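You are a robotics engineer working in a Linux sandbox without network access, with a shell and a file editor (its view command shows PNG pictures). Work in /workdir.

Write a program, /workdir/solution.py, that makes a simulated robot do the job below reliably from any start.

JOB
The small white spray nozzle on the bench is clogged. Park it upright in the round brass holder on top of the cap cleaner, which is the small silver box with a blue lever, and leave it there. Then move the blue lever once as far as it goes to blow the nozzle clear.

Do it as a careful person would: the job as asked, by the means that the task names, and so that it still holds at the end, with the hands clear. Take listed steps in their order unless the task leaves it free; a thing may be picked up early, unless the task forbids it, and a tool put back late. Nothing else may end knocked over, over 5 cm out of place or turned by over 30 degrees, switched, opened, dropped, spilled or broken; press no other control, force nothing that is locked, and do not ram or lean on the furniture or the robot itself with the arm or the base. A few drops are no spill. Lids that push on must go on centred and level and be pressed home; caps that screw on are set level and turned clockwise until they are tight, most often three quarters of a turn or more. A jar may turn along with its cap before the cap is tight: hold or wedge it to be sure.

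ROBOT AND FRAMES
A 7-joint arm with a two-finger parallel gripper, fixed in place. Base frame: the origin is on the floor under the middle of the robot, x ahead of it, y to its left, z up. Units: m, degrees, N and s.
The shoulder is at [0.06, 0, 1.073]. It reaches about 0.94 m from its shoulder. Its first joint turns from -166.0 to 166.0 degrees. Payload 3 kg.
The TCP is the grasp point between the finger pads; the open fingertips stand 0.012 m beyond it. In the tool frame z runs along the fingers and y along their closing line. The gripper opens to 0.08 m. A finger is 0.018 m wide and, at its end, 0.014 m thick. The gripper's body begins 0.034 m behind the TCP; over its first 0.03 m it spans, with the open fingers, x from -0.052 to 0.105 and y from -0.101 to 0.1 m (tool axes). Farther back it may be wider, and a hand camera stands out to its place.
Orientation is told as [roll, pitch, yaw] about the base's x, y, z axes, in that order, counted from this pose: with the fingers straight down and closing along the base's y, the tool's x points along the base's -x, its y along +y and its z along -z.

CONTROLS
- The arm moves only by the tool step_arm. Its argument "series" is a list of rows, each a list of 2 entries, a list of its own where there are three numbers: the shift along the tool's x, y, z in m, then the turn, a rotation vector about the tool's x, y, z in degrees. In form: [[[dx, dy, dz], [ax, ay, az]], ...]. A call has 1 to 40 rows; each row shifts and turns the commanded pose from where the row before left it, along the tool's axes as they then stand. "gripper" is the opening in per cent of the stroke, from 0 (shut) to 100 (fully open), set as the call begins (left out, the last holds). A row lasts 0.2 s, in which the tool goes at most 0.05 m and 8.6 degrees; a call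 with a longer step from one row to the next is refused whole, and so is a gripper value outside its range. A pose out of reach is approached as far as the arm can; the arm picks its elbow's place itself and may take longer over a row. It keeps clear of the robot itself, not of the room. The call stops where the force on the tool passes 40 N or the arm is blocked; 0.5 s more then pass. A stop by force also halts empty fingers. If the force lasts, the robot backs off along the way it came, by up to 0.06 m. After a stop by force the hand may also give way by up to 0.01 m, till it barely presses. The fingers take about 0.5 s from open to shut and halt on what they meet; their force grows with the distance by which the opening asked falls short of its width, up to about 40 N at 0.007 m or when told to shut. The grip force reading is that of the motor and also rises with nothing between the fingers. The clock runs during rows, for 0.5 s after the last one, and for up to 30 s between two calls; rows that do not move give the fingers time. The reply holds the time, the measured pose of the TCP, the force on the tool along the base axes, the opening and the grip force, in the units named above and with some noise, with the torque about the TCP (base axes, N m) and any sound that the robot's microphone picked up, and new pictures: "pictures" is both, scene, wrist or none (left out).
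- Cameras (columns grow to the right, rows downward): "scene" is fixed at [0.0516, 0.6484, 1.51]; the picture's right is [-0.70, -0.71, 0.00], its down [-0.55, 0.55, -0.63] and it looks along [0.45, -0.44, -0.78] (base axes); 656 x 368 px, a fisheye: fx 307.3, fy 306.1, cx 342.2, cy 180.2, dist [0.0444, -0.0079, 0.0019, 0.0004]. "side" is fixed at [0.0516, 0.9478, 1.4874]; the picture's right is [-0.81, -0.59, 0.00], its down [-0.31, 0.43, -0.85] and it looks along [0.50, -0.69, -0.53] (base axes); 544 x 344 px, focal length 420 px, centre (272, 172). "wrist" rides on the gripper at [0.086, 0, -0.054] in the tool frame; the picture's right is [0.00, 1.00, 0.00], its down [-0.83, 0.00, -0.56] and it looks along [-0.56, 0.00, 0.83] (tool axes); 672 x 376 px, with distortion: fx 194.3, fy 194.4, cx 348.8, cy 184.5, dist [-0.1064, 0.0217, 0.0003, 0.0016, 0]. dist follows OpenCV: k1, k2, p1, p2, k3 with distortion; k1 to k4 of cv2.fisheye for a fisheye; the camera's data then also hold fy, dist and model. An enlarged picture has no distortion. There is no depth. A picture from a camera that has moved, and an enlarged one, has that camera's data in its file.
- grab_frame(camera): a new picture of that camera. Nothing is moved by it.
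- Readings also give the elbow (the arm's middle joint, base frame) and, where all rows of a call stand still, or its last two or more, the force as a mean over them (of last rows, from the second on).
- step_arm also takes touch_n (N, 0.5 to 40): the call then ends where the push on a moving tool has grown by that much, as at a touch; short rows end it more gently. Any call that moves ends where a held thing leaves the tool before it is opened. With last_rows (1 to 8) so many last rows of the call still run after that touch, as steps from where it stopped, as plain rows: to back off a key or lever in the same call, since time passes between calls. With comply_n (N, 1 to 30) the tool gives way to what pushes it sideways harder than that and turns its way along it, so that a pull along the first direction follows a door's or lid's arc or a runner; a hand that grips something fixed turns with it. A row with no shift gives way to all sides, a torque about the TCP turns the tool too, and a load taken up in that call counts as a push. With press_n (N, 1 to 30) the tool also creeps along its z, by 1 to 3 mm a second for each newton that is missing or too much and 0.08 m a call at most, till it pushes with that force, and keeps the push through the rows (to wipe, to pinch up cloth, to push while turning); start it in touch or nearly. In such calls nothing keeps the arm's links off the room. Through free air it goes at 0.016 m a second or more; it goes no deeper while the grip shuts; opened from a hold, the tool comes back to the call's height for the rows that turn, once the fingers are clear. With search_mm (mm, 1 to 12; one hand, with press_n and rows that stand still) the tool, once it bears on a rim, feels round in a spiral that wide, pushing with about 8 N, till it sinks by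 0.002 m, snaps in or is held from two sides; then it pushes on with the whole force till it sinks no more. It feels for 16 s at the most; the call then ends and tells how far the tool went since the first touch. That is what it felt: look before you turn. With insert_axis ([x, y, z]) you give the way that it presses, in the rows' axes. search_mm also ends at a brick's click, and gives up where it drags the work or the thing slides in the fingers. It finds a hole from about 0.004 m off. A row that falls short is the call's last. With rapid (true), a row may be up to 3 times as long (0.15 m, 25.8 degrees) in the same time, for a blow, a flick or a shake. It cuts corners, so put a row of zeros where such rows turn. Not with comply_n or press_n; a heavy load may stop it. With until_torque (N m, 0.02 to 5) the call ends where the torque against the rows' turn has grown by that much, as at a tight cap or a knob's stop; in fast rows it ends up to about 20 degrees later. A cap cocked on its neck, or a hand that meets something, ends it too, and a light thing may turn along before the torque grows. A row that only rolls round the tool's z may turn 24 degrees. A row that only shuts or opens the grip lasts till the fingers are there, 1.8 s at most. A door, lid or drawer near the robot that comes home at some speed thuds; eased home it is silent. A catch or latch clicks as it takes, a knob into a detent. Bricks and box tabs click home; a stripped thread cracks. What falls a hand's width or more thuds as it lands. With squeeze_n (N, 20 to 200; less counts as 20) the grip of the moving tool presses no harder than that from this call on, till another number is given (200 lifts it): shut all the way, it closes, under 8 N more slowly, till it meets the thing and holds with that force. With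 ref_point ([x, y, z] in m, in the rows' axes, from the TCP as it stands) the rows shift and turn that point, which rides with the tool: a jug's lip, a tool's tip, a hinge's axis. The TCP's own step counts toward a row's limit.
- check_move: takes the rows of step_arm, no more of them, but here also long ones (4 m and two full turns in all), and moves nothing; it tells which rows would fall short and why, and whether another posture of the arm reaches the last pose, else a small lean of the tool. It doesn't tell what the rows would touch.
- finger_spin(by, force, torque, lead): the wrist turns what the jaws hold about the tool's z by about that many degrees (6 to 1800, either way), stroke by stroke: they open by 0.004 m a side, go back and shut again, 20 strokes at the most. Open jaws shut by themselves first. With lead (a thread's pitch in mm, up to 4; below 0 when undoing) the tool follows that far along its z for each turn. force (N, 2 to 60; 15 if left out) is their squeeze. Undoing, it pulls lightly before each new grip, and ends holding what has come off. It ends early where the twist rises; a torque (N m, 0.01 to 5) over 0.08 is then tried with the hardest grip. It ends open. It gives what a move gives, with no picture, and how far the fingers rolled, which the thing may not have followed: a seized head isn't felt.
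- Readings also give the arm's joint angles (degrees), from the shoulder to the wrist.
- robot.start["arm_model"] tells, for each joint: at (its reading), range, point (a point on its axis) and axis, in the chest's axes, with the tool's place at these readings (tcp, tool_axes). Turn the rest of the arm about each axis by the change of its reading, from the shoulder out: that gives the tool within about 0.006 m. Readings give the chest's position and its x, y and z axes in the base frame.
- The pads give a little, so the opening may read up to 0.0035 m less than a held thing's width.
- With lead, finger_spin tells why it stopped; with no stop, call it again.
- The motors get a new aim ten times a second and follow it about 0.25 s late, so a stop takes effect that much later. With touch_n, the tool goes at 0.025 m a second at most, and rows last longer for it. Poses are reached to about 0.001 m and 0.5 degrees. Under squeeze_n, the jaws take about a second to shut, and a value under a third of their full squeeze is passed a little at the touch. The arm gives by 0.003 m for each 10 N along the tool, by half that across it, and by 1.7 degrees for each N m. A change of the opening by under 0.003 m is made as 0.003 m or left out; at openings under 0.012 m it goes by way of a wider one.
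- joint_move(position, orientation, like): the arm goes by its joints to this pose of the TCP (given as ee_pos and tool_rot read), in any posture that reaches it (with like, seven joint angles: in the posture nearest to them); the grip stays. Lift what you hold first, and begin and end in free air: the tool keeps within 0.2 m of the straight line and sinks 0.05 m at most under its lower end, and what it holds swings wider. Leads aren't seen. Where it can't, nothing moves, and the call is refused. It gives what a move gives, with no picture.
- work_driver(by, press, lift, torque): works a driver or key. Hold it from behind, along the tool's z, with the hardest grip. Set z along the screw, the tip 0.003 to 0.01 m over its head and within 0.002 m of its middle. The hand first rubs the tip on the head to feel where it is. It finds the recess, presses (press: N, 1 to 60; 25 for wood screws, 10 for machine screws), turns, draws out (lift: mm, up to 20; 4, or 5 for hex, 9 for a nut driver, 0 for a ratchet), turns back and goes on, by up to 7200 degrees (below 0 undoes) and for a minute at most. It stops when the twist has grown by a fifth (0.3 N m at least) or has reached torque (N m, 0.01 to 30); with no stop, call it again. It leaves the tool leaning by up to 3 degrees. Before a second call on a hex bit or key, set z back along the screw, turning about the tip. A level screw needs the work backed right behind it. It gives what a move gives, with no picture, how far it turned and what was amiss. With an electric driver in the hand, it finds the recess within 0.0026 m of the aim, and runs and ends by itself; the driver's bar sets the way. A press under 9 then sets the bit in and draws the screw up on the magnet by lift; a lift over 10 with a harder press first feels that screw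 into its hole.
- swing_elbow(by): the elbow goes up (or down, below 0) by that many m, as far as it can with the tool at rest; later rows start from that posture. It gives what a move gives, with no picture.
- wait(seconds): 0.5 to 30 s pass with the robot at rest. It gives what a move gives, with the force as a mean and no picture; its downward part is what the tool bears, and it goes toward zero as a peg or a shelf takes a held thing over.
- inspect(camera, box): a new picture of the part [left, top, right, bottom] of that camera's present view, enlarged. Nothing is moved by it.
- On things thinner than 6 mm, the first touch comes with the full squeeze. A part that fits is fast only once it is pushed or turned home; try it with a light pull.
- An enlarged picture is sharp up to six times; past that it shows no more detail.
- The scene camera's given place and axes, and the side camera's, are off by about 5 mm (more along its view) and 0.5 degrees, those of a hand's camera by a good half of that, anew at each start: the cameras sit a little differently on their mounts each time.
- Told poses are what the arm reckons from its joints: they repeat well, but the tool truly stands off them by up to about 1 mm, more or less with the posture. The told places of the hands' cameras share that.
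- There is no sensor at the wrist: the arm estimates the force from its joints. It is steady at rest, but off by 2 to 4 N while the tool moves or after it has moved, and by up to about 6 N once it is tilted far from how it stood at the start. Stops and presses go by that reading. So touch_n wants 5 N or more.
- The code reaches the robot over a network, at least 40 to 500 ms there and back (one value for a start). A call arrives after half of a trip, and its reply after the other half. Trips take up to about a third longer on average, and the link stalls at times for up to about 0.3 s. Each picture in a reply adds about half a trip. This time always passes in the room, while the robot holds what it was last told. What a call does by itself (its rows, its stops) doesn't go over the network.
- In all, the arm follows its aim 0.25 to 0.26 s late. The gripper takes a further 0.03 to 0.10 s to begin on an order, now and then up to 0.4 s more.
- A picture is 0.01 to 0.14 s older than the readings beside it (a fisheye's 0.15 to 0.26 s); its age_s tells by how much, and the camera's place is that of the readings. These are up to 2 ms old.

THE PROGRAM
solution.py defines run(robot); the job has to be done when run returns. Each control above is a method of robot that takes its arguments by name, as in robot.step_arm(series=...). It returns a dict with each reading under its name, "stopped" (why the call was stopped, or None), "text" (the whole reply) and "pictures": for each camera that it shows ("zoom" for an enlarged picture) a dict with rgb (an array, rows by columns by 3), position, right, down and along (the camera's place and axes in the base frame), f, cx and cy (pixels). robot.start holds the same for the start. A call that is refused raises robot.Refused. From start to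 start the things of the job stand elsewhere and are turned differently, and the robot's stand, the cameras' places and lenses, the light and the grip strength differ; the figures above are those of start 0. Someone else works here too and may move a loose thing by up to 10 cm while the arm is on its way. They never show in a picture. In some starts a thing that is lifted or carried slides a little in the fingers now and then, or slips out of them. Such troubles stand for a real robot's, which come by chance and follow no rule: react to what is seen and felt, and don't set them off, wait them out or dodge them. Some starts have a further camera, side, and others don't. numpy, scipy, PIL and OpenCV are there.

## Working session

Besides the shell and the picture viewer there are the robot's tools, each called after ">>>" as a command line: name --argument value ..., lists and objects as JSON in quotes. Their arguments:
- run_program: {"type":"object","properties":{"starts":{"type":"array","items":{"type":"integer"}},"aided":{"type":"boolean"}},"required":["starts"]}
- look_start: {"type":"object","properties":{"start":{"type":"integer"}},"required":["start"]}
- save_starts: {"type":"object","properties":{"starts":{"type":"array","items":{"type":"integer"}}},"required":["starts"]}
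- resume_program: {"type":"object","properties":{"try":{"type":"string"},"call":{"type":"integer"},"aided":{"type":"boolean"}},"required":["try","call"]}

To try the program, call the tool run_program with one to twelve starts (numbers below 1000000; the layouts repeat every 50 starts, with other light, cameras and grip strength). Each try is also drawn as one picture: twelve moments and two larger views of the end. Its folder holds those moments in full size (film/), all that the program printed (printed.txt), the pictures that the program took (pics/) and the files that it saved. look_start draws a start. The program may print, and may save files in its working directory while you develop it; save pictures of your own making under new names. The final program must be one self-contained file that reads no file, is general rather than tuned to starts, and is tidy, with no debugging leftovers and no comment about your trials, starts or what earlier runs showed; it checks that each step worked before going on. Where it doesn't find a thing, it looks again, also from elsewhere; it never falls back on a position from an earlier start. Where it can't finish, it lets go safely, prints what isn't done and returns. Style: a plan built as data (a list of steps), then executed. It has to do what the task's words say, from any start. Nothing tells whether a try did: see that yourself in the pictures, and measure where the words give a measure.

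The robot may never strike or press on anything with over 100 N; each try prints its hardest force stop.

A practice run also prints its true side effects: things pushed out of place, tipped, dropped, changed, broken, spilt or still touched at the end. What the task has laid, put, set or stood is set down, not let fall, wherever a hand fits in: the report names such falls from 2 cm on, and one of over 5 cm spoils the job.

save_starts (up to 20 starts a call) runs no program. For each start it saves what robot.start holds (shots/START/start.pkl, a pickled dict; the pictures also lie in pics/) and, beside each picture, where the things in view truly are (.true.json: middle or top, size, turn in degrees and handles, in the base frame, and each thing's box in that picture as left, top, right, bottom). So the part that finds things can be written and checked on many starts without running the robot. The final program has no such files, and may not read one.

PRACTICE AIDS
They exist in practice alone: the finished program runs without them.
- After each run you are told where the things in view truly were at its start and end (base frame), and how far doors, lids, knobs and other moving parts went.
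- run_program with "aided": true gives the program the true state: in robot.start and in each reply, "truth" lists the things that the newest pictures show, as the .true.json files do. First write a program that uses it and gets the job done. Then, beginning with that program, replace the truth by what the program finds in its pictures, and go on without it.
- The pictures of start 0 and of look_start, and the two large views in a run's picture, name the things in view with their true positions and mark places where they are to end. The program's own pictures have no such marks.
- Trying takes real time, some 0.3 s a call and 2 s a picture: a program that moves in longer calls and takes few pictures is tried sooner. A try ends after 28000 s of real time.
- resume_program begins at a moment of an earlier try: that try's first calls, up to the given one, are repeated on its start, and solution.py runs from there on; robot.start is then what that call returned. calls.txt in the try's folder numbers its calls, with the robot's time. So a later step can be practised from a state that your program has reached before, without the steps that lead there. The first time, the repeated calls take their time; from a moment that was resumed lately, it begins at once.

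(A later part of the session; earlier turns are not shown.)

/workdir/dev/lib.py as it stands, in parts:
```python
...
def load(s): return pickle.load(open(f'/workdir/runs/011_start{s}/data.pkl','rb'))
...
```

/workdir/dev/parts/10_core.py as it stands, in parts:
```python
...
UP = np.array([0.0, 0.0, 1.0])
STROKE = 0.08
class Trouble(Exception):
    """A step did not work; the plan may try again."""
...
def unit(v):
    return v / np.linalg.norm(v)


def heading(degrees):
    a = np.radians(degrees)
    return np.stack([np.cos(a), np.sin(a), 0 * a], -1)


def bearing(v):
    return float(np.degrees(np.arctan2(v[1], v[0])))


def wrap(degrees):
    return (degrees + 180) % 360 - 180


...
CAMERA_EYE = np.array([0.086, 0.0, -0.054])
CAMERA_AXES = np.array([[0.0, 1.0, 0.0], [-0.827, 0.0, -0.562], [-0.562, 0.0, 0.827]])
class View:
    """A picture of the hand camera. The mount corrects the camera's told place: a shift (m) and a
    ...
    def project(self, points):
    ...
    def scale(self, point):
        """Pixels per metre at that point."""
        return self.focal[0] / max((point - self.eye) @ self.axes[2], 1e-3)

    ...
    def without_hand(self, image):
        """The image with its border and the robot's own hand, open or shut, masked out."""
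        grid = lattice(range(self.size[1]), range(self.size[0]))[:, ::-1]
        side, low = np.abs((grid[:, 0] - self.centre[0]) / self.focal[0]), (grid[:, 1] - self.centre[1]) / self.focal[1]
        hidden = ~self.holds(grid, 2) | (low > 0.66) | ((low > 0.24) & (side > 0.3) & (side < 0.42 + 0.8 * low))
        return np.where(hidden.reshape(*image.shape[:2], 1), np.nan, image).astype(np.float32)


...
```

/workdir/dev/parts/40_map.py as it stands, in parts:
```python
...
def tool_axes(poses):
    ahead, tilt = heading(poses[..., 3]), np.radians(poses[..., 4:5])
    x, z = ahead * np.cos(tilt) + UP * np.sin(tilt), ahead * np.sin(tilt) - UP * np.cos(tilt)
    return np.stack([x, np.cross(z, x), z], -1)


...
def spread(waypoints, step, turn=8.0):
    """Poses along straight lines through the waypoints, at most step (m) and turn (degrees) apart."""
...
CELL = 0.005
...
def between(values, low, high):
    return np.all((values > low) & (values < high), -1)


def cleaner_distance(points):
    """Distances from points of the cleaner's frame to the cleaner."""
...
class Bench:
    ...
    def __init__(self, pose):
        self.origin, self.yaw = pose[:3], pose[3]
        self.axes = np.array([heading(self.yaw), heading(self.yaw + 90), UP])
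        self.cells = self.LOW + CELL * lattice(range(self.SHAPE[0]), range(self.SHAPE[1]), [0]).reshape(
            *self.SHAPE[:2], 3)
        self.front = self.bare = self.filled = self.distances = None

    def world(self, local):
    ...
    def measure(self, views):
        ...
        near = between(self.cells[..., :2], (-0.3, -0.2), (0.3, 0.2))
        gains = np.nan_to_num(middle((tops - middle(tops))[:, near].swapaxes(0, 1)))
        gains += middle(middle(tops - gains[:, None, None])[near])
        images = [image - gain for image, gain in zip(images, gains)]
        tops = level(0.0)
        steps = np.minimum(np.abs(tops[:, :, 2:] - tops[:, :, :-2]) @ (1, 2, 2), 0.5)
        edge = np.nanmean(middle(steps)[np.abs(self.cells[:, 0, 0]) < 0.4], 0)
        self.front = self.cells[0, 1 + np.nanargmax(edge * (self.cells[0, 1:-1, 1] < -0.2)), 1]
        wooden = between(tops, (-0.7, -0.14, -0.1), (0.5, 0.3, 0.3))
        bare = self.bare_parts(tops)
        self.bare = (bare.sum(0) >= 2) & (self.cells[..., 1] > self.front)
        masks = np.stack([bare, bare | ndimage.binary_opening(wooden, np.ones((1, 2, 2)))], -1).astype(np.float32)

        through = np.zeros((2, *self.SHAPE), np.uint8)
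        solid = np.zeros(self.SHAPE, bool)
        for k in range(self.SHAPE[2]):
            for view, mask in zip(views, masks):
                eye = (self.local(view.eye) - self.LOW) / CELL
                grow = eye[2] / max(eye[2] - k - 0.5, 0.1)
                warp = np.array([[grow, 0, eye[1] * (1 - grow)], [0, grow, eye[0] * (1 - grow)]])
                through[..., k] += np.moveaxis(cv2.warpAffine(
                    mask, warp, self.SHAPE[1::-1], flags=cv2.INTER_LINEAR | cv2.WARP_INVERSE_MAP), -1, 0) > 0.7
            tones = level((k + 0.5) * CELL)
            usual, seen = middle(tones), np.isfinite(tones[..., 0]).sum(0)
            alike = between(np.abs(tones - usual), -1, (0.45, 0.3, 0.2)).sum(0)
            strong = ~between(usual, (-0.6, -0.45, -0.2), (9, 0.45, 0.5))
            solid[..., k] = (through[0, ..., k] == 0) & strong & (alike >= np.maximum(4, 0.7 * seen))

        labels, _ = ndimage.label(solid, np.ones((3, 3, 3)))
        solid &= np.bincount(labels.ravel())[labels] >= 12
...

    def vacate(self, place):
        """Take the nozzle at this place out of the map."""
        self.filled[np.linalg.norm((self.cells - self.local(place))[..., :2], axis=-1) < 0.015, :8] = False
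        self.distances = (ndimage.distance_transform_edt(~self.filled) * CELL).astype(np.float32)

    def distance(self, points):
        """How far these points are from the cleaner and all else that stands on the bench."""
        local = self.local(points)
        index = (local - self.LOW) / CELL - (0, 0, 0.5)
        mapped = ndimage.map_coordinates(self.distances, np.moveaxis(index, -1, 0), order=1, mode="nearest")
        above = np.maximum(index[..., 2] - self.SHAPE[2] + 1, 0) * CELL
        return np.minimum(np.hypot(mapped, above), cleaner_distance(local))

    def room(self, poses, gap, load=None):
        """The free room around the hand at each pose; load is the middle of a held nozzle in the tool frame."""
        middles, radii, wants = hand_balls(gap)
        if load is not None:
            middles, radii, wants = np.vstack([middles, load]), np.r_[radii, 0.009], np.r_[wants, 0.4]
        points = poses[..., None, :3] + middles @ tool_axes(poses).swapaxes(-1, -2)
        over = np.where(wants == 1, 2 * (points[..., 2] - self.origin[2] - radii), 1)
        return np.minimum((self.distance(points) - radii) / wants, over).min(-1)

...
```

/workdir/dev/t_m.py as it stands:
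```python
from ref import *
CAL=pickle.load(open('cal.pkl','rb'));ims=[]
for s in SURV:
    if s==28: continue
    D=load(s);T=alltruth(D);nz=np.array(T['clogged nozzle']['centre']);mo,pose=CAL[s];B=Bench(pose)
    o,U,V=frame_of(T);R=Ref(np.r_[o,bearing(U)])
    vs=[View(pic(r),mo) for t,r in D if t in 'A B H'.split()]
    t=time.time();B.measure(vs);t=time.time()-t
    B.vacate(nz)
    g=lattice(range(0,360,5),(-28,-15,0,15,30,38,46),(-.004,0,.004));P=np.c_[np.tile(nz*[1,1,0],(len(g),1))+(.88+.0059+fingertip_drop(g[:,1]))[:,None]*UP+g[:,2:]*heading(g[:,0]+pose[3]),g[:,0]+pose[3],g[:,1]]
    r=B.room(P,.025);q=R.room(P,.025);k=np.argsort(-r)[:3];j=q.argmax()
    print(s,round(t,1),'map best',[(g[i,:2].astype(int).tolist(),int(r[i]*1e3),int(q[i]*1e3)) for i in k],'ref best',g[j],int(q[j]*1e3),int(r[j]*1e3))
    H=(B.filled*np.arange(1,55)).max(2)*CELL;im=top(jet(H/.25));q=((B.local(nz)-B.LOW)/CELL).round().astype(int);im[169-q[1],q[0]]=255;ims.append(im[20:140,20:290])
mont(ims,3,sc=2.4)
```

View /tmp/m.png

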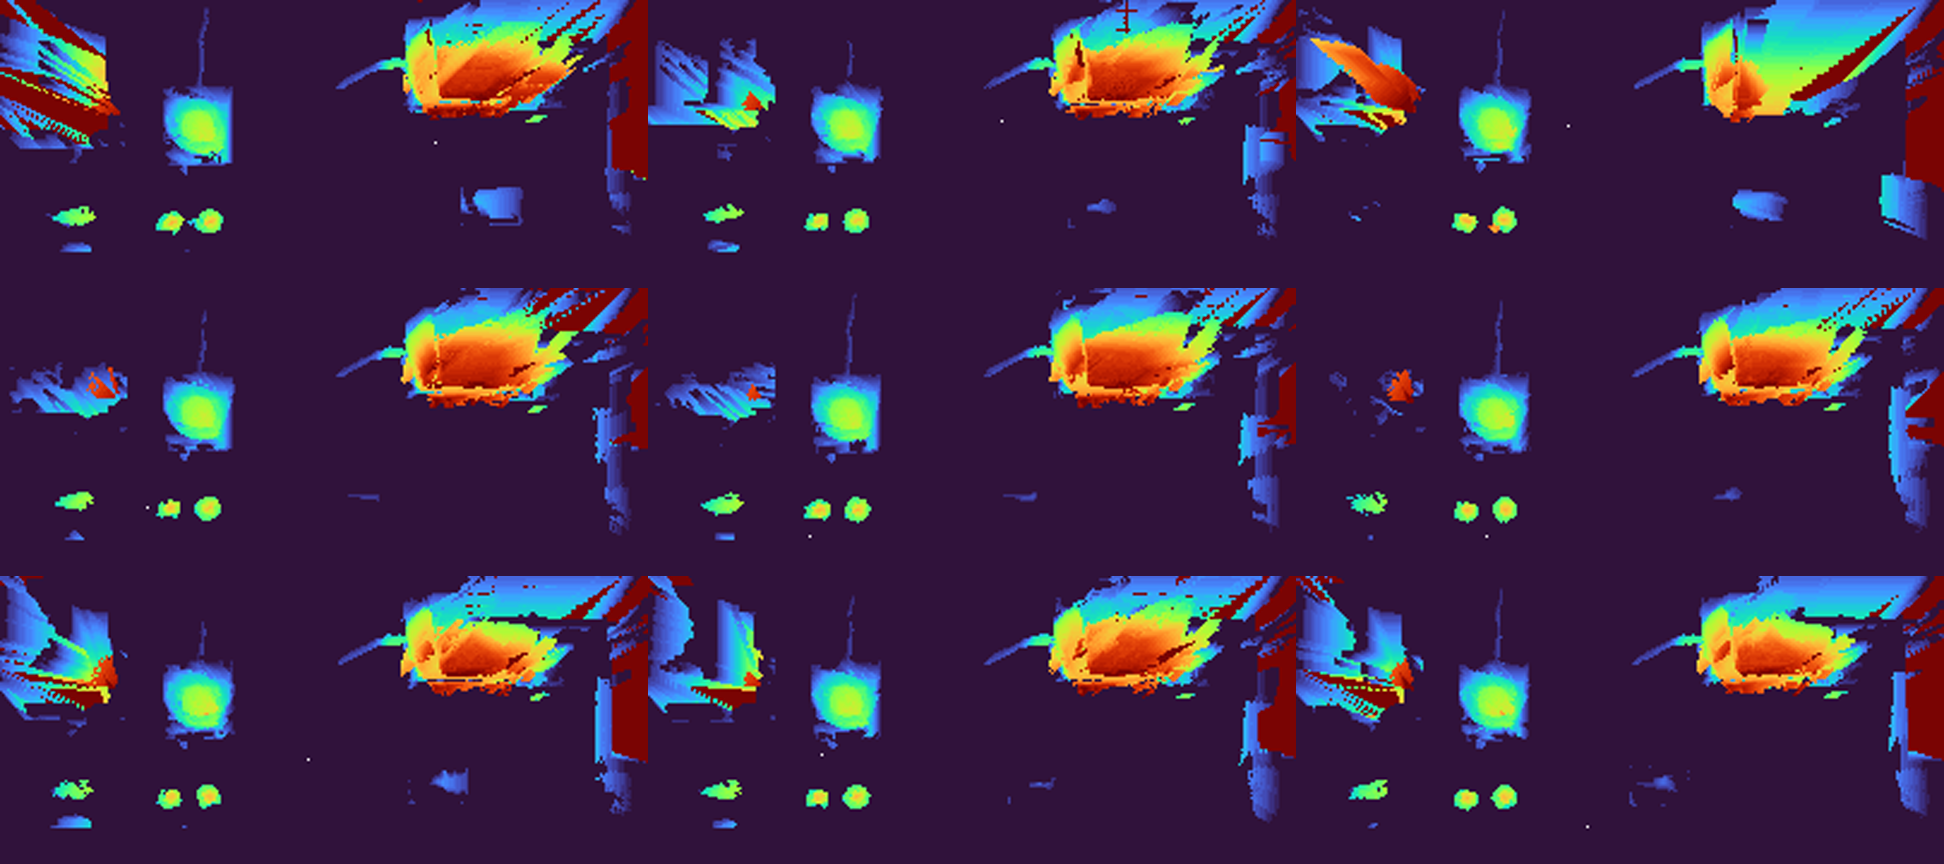

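```bash
cd /workdir/dev; sed -i 's/wooden = between(tops, (-0.7, -0.14, -0.1), (0.5, 0.3, 0.3))/wooden = between(tops, (-0.5, -0.05, -0.06), (0.3, 0.25, 0.2))/; s/-1, 0) > 0.7$/-1, 0) > 0.9/' parts/40_map.py; python3 t_m.py
```

```text
0 5.1 map best [([240, -15], 26, 54), ([235, -15], 26, 50), ([90, 46], 25, 27)] ref best [270.    -15.      0.004] 58 24
1 4.8 map best [([330, -28], 4, 3), ([335, -28], 3, 3), ([335, -28], 3, 2)] ref best [170.  46.   0.] 9 -12
5 5.0 map best [([340, 15], 14, 16), ([345, 15], 14, 14), ([335, 15], 13, 14)] ref best [340.     15.     -0.004] 16 14
7 5.3 map best [([45, 30], 3, -5), ([160, -28], 3, 0), ([155, -28], 2, -1)] ref best [310.     46.     -0.004] 0 -13
9 4.8 map best [([265, -28], 16, 9), ([260, -28], 16, 11), ([270, -28], 15, 9)] ref best [250.    -28.      0.004] 12 13
16 5.1 map best [([65, 46], 18, 12), ([295, -28], 17, 16), ([60, 46], 17, 12)] ref best [250.    -28.      0.004] 18 6
21 5.1 map best [([95, 38], 45, 45), ([100, 38], 44, 42), ([90, 38], 42, 43)] ref best [95.    38.    -0.004] 45 45
29 5.0 map best [([105, 0], 2, -4), ([100, 0], 0, 0), ([95, 15], 0, -11)] ref best [350.     46.     -0.004] 0 -3
39 4.9 map best [([5, 15], 79, 80), ([0, 15], 78, 77), ([0, 15], 78, 78)] ref best [310.      0.      0.004] 103 36
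```

View /tmp/m.png

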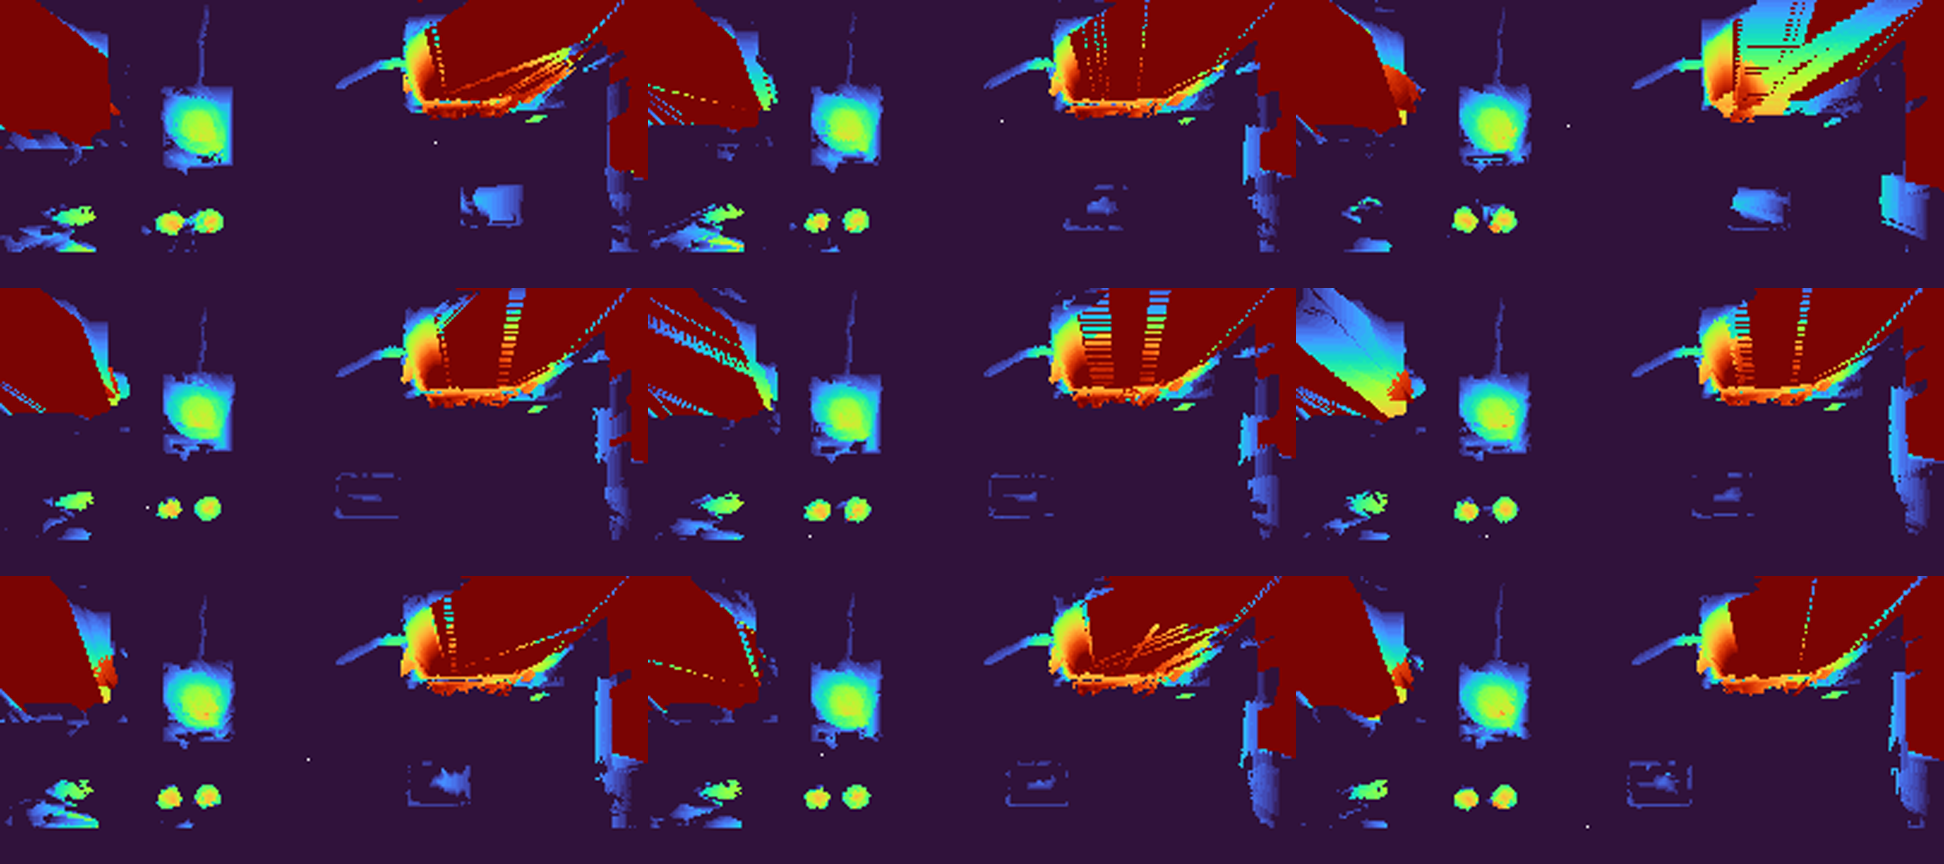

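```bash
cd /workdir/dev; cat t_c.py | head -40; python3 -c "
import pickle,numpy as np
np.set_printoptions(precision=4,suppress=True)
for s,(m,p) in pickle.load(open('cal.pkl','rb')).items(): print(s,m,p)
for s in range(0,40,3):
    S=pickle.load(open(f'../shots/{s}/start.pkl','rb'));print(s,S['ee_pos'],S['tool_rot'],S['finger_gap'],S['chest position'])
print(S['arm_model'])
"
```

```text
from lib import *
def err(p,O,U): return ((p[:3]-O)*1e3).round().tolist(),round(wrap(p[3]-bearing(U)))
out=[]
for s in range(40):
    st=pickle.load(open(f'../shots/{s}/start.pkl','rb'));T={}
    for c in('side','scene','wrist'):
        j=json.load(open(f'../shots/{s}/pics/000_{c}.true.json'));T.update({t['name']:t for t in (j if isinstance(j,list) else j['things'])})
    O,U,V=frame_of(T);p=st['pictures']['wrist']
    sh,_=camera_shift([p],.08);t=time.time();v=View(p,sh)
    pose,sc=spot_cleaner([v])
    out.append(f"{s} {sc:.2f} {err(pose,O,U)} px{v.project(O+.07*UP).round().astype(int).tolist()}")
for i in range(0,40,2): print(out[i].ljust(60),out[i+1])
for s in SURV:
    D=load(s);T=alltruth(D);O,U,V=frame_of(T)
    sh,_=camera_shift([pic(r) for t,r in D[:4]],.08);t=time.time()
    pose,sc=spot_cleaner([View(pic(r),sh) for t_,r in D[:4]]);print(s,round(sc,2),err(pose,O,U),round(time.time()-t,1))
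0 [ 0.0002  0.0016 -0.0054  0.2193  0.0069  0.0121] [  0.3675   0.6091   0.8798 313.6362]
1 [-0.0008 -0.0019 -0.0006  0.2296 -0.1546  0.0792] [  0.2971   0.5376   0.8793 314.2116]
5 [-0.0006  0.0021 -0.0023 -0.1909 -0.1179 -0.1933] [ 0.3288  0.5898  0.88   -0.2681]
7 [-0.0008 -0.0009 -0.005   0.3053  0.0394 -0.1587] [  0.3675   0.5367   0.8796 314.4396]
9 [ 0.0014  0.004  -0.0019 -0.1761  0.1804 -0.0051] [  0.6906   0.1693   0.8801 268.7701]
16 [-0.0022 -0.0009 -0.0008  0.0532 -0.2751 -0.1354] [  0.3684   0.4671   0.8788 313.7518]
21 [ 0.0022 -0.0018 -0.0028  0.2614 -0.3739 -0.4106] [  0.5908   0.07     0.8799 269.2787]
28 [-0.0024 -0.0009 -0.0003  0.0483  0.1629 -0.135 ] [  0.3692  -0.5902   0.878  179.6448]
29 [ 0.0013 -0.0006 -0.0019  0.2677 -0.0789 -0.4381] [  0.3667   0.5385   0.8797 314.2537]
39 [ 0.001  -0.0006 -0.002   0.2126  0.0476  0.1412] [  0.5369  -0.3673   0.8791 224.0378]
0 [0.4391, 0.0847, 1.2568] [0.0, 0.0, 0.0] 0.08 [0.0001, 0.0001, 1.0731]
3 [0.2056, 0.3628, 1.2793] [-0.1, 0.0, 0.1] 0.0801 [-0.0002, -0.0001, 1.073]
6 [0.2516, 0.3935, 1.2366] [0.0, 0.0, 0.0] 0.08 [0.0, -0.0, 1.0731]
9 [0.2688, 0.2826, 1.2382] [0.0, 0.0, 0.0] 0.0801 [0.0, -0.0, 1.0731]
12 [0.0197, 0.3831, 1.2097] [0.0, 0.0, 0.1] 0.08 [0.0, 0.0001, 1.0732]
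15 [0.071, 0.4915, 1.2562] [-0.1, 0.1, 0.0] 0.08 [0.0, -0.0002, 1.0729]
18 [0.4646, 0.1404, 1.2985] [0.0, 0.0, 0.0] 0.0799 [-0.0002, -0.0002, 1.0731]
21 [0.4803, 0.2489, 1.3033] [0.0, 0.0, 0.0] 0.08 [0.0, 0.0001, 1.0731]
24 [0.538, 0.0923, 1.2842] [0.0, 0.0, 0.0] 0.0799 [0.0001, -0.0001, 1.0729]
27 [0.0898, 0.4714, 1.3015] [-0.1, 0.2, 0.0] 0.08 [-0.0001, 0.0001, 1.0729]
30 [0.5487, 0.0701, 1.2406] [0.0, 0.0, 0.0] 0.0799 [-0.0001, -0.0, 1.073]
33 [0.0039, 0.4496, 1.2529] [0.2, 0.0, 0.1] 0.0799 [0.0001, -0.0, 1.0729]
36 [0.28, 0.3055, 1.2936] [0.0, 0.0, 0.0] 0.0801 [-0.0, -0.0, 1.073]
39 [0.1211, -0.4783, 1.2147] [0.0, 0.0, 0.0] 0.0802 [-0.0001, 0.0001, 1.0731]
{'at': [-78.92, -14.26, -3.35, 113.12, -0.81, 81.15, -82.03], 'range': [[-164.0, 164.0], [-99.0, 99.0], [-164.0, 164.0], [6.0, 174.0], [-164.0, 164.0], [-33.0, 179.0], [-209.0, 119.0]], 'point': [[0.06, 0.0, 0.0], [0.06, 0.0, 0.0], [0.045, 0.0764, 0.3063], [0.0557, -0.0029, 0.3266], [0.1088, -0.3914, 0.3488], [0.1088, -0.3914, 0.3488], [0.121, -0.4785, 0.2417]], 'axis': [[0.0, 0.0, 1.0], [0.9814, 0.1921, 0.0], [-0.0473, 0.2418, 0.9692], [0.9906, 0.1362, 0.0144], [0.1368, -0.9785, -0.1544], [0.9904, 0.1384, 0.0003], [0.0003, 0.0006, -1.0]], 'slides': [False, False, False, False, False, False, False], 'tcp': [0.121, -0.4784, 0.1417], 'tool_axes': [[-1.0, 0.0003, -0.0003], [0.0003, 1.0, 0.0006], [0.0003, 0.0006, -1.0]]}
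```

```bash
cd /workdir/dev; python3 - <<'E'
s=open('parts/40_map.py').read()
old=s[s.index("    def vacate(self, place):"):s.index("    def room(self")]
new='''    def vacate(self, place):
        """Take the nozzle at this place out of the map."""
        self.filled[np.linalg.norm((self.cells - self.local(place))[..., :2], axis=-1) < 0.015, :8] = False
        self.distances = np.minimum(ndimage.distance_transform_edt(~self.filled) * CELL, self.to_cleaner)

    def distance(self, points):
        """How far these points are from the cleaner and all else that stands on the bench."""
        index = (self.local(points) - self.LOW) / CELL - (0, 0, 0.5)
        return ndimage.map_coordinates(self.distances, np.moveaxis(index, -1, 0), order=1, mode="nearest")

'''
s=s.replace(old,new)
s=s.replace('''        self.front = self.bare = self.filled = self.distances = None
''','''        self.to_cleaner = np.dstack([cleaner_distance(self.cells + (k + 0.5) * CELL * UP) for k in range(self.SHAPE[2])])
        self.front = self.bare = self.filled = self.distances = None
''')
open('parts/40_map.py','w').write(s)
s=open('parts/10_core.py').read()
s=s.replace("The image with its border and the robot's own hand, open or shut, masked out.","The image with its border and the robot's own open hand masked out.")
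open('parts/10_core.py','w').write(s)
s=open('parts/50_nozzle.py').read()
open('parts/50_nozzle.py','w').write(s)
E
cat > parts/60_arm.py <<'E'


# ---------------------------------------------------------------- the arm

STILL = [[0, 0, 0], [0, 0, 0]]


class Arm:
    """Moves the tool through poses, foresees the joints on the way, and takes pictures."""

    def __init__(self, robot):
        self.robot = robot
        model = robot.start["arm_model"]
        chest, axes = np.array(robot.start["chest position"]), np.array(robot.start["chest axes"])
        self.rest, self.limits = np.radians(model["at"]), np.radians(model["range"])
        self.pivots, self.axles = chest + model["point"] @ axes, np.array([unit(a) for a in model["axis"] @ axes])
        self.rest_tcp, self.rest_axes = chest + model["tcp"] @ axes, (model["tool_axes"] @ axes).T
        self.shoulder = self.pivots[1]
        self.mount = np.zeros(6)
        self.trail = []
        self.note(robot.start, self.unwrap(180.0, self.rest_tcp))
        self.home, self.home_joints = self.pose, self.joints

    def note(self, reply, azimuth):
        self.joints = np.radians(reply["joint angles"])
        self.gap = reply["finger_gap"]
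        self.force = np.array(reply["wrist_force"])
        self.axes = Rotation.from_euler("xyz", reply["tool_rot"], degrees=True).as_matrix() @ np.diag([-1, 1, -1])
        self.pose = np.r_[reply["ee_pos"], azimuth + wrap(bearing(self.axes[:, 1]) + 90 - azimuth),
                          np.degrees(np.arctan2(self.axes[2, 0], -self.axes[2, 2]))]

    def unwrap(self, azimuth, place):
        """The same azimuth, counted so that the last joint is nearest to the middle of its range."""
        centre = bearing(place[:3] - self.shoulder) + 180 - np.degrees(self.limits[6].mean())
        return centre + wrap(azimuth - centre)

    def forward(self, joints):
        turn, shift, pivots, axles = np.eye(3), np.zeros(3), [], []
        turns = Rotation.from_rotvec(self.axles * (joints - self.rest)[:, None]).as_matrix()
        for pivot, axle, own in zip(self.pivots, self.axles, turns):
            pivots.append(turn @ pivot + shift)
            axles.append(turn @ axle)
            turn, shift = turn @ own, shift + turn @ (pivot - own @ pivot)
        return turn @ self.rest_tcp + shift, turn @ self.rest_axes, np.array(pivots), np.array(axles)

    def foresee(self, waypoints, joints):
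        """Points on the forearm all along this path; None if the path leaves the arm's easy reach."""
        poses, links = spread(waypoints, 0.04), []
        low, high = self.limits[:, 0] + np.radians(6), self.limits[:, 1] - np.radians(6)
        low[[3, 5]] = np.radians((34, 14))
        low, high = np.minimum(low, joints - 0.03), np.maximum(high, joints + 0.03)
        for pose, axes in zip(poses, tool_axes(poses)):
            for _ in range(2):
                tcp, now, pivots, axles = self.forward(joints)
                miss = np.r_[pose[:3] - tcp, Rotation.from_matrix(axes @ now.T).as_rotvec()]
                jacobian = np.vstack([np.cross(axles, tcp - pivots).T, axles.T])
                joints = joints + jacobian.T @ np.linalg.solve(jacobian @ jacobian.T + 1e-4 * np.eye(6), miss)
            if np.linalg.norm(miss[:3]) > 0.008 or not between(joints, low, high):
                return None
            links.append(np.linspace(pivots[5], pivots[3], 5))
        return np.array(links)

    def neutral(self, pose):
        """A pose in the middle of the arm's reach, on the way to this one."""
        return np.r_[self.shoulder + 0.42 * heading(bearing(pose[:3] - self.shoulder)) + 0.12 * UP, pose[3], 0]

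    def reaches(self, poses, bench):
        """Whether the arm can get to the first pose and go through the rest, its forearm clear at the end."""
        links = self.foresee([self.home, self.neutral(poses[0]), *poses], self.home_joints)
        return links is not None and bench.distance(links[-1]).min() > 0.06

    def follow(self, waypoints, step=0.04, **options):
        """Go through the waypoints and come to rest. Returns why the arm stopped short, or None."""
        poses = spread([self.pose, *waypoints], step)[1:]
        for first in range(0, len(poses), 38):
            part = poses[first:first + 38]
            rows, place, axes = [], self.pose[:3], self.axes
            for pose, goal in zip(part, tool_axes(part)):
                rows.append([((pose[:3] - place) @ axes).tolist(),
                             Rotation.from_matrix(axes.T @ goal).as_rotvec(degrees=True).tolist()])
                place, axes = pose[:3], goal
            passed = np.vstack([self.pose, part])
            reply = self.robot.step_arm(series=rows + [STILL] * 2, pictures="none", **options)
            axes = Rotation.from_euler("xyz", reply["tool_rot"], degrees=True).as_matrix() @ np.diag([-1, 1, -1])
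            reached = int(np.argmin(np.linalg.norm(passed[:, :3] - reply["ee_pos"], axis=1)
                                    + 0.1 * np.linalg.norm(tool_axes(passed) - axes, axis=(1, 2))))
            self.note(reply, passed[reached, 3])
            self.trail += list(passed[:reached])
            if reply["stopped"]:
                return reply["stopped"]
        return None

    def go(self, waypoints, step=0.04, **options):
        stopped = self.follow(waypoints, step, **options)
        if stopped:
            raise Trouble(f"the arm was stopped ({stopped})")
        if effort(self.pose - waypoints[-1]) > 0.012:
            raise Trouble("the arm fell short of its aim")

    def settle(self, pose):
        """Go the last few millimetres to a pose."""
        for _ in range(3):
            if np.linalg.norm(self.pose[:3] - pose[:3]) > 0.0005:
                self.go([pose], 0.004)

    def back_off(self, length):
        """Go back by this much along the way that the arm came."""
        way = []
        while self.trail and effort(self.pose - (way or [self.pose])[-1]) < length:
            way.append(self.trail.pop())
        trail, self.trail = self.trail, []
        self.follow(way, 0.01)
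        self.trail = trail

    def grip(self, gap, **options):
        reply = self.robot.step_arm(series=[STILL] * 7, gripper=100 * gap / STROKE, pictures="none", **options)
        self.note(reply, self.pose[3])

    def wide(self):
        return View(self.robot.grab_frame(camera="wrist")["pictures"]["wrist"], self.mount)

    def close(self, place, width):
        """An enlarged view that is about width (m) high at this place."""
        lens = View(dict(self.robot.start["pictures"]["wrist"], position=self.pose[:3] + self.axes @ CAMERA_EYE,
                         **dict(zip(("right", "down", "along"), CAMERA_AXES @ self.axes.T))), self.mount)
        half = np.clip(0.5 * width * lens.scale(place), 32, 150) * lens.size / lens.size[1]
        pixel = np.clip(lens.project(place), half + 1, lens.size - half - 1)
        box = [int(v) for v in (*(pixel - half), *(pixel + half))]
        return View(self.robot.inspect(camera="wrist", box=box)["pictures"]["zoom"], self.mount)


# ---------------------------------------------------------------- ways over the bench

EXITS = np.vstack([UP, *(heading(np.arange(0, 360, 30)) * np.cos(a) + UP * np.sin(a) for a in np.radians((18, 42, 66)))])
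EXITS = np.pad(np.vstack([length * EXITS for length in (0.03, 0.07, 0.13)]), ((0, 0), (0, 2)))


def effort(change):
    """About how far the parts of the hand move (m) in this change of pose."""
    return np.linalg.norm(change * (1, 1, 1, 0.0015, 0.002), axis=-1)


def strain(room):
    """By how many times a way with so little room counts as longer."""
    return 3 * (np.maximum(0.025 - room, 0) / 0.01) ** 2 + 8000 * np.maximum(0.002 - room, 0)


class Planner:
    """Finds ways for the hand with this opening, low ones where it carries a load."""

    def __init__(self, arm, bench, gap, load=None):
        self.arm, self.bench, self.gap, self.load = arm, bench, gap, load
        self.random = np.random.default_rng(len(arm.trail))

    def room(self, poses):
        return self.bench.room(poses, self.gap, self.load)

    def rate(self, paths, count=10):
        """The cost of each path of waypoints, and the least room on it."""
        legs = np.diff(paths, axis=1)
        poses = paths[:, :-1, None] + legs[:, :, None] * np.linspace(0.5 / count, 1, count)[:, None]
        room, local = self.room(poses), self.bench.local(poses[..., :3])
        stretch = np.linalg.norm(poses[..., :3] - 0.21 * tool_axes(poses)[..., 2] - self.arm.shoulder, axis=-1)
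        ends = stretch[:, [0, -1], [0, -1]].max(1)[:, None, None]
        price = 1 + strain(room) + 200 * (np.maximum(stretch - np.maximum(ends, 0.7), 0) + np.maximum(0.3 - stretch, 0))
        price += 400 * np.maximum(0.04 - local[..., 2], 0)
        if self.load is not None:
            price += 25 * local[..., 2] + 40 * np.maximum(self.bench.front + 0.09 - local[..., 1], 0)
        return (price.mean(2) * effort(legs)).sum(1), room.min((1, 2))

    def exits(self, pose):
        """Poses to which the hand can back out of this one, the best first, and the least room on the way to each."""
        costs, rooms = self.rate(np.stack(np.broadcast_arrays(pose, pose + EXITS), 1), 8)
        order = np.argsort(costs + 0.08 * strain(self.room(pose + EXITS)))
        return pose + EXITS[order], rooms[order]

    def way(self, goal):
        """Waypoints from where the arm is to the goal."""
        start, paths = self.arm.pose, []
        floor = min(*self.room(np.array([start, goal])), 0.006) - 0.006
        for first, last in [(start, goal), *zip(self.exits(start)[0][:3], self.exits(goal)[0][:3])]:
            for height in (0, 0.07, 0.12, 0.18, 0.25, 0.32):
                tops = np.array([first, last])
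                tops[:, 2] = np.maximum(tops[:, 2], self.bench.origin[2] + height)
                centre = tops.mean(0)
                for via in (centre, (centre + self.arm.neutral(centre)) / 2):
                    paths.append([start, first, tops[0], via, tops[1], last, goal])
        paths = np.array(paths)
        costs, rooms = self.rate(paths)
        for size in np.geomspace(0.08, 0.008, 14):
            moved = self.random.random((24, 7, 1)) < np.r_[0, [0.4] * 5, 0][:, None]
            trials = paths[np.argmin(costs)] + moved * size * self.random.normal(0, (1, 1, 1, 400, 150), (24, 1, 5))
            paths, costs, rooms = (np.concatenate(pair) for pair in zip((paths, costs, rooms), (trials, *self.rate(trials))))
        order = np.argsort(costs)
        for i in [*order[:60:12], *order[order < 48]]:
            if rooms[i] >= floor and self.arm.foresee(paths[i], self.arm.joints) is not None:
                return paths[i]
        raise Trouble("there is no free way")

    def travel(self, goal):
        """Go to the goal: briskly in the open, slowly and ready to stop at a touch where it is tight."""
        way = self.way(goal)
        legs = [spread(leg, 0.01, 4) for leg in zip(way, way[1:])]
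        tight = np.array([self.room(leg).min() < 0.011 for leg in legs])
        for run in np.split(np.arange(len(legs)), 1 + np.flatnonzero(np.diff(tight))):
            if tight[run[0]]:
                stopped = self.arm.follow(way[run + 1], 0.005, touch_n=9)
            else:
                stopped = self.arm.follow(way[run + 1], 0.03 if self.load is None else 0.02)
            if stopped:
                self.arm.back_off(0.02)
                raise Trouble(f"the arm was stopped ({stopped})")
        if effort(self.arm.pose - goal) > 0.012:
            raise Trouble("the arm fell short of its aim")
E
grep -n "stopped\|left the tool" ../runs/009_start22/*.txt | head -8; ls ../runs/009_start22; grep -h -i "touch" ../runs/00[4-6]*/*.txt | head -12 | cut -c1-400
```

```text
../runs/009_start22/log.txt:18:go [0.3319 0.4309 1.    ] -> [0.331  0.4309 1.0017] [-0.1, 27.7, -155.2] F [-1.0, -0.9, 1.2] gap 0.0111 stopped in row 11: the held thing left the tool; the commanded pose is now the measured one [39.5, -8.3, 18.6, 146.0, -34.5, 21.9, -116.4]
../runs/009_start22/log.txt:30:go [0.338 0.423 1.   ] -> [0.338  0.4225 1.0006] [-0.1, 27.6, -155.0] F [-2.5, -1.0, 1.1] gap 0.0118 stopped in row 6: the held thing left the tool; the commanded pose is now the measured one [37.2, -8.8, 19.5, 146.9, -33.4, 20.8, -118.6]
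calls.txt
film
film.png
log.txt
pics
printed.txt
solution.py
    rep=a.go(tip(ang),R,step=.01,touch_n=15,pictures='side')
```

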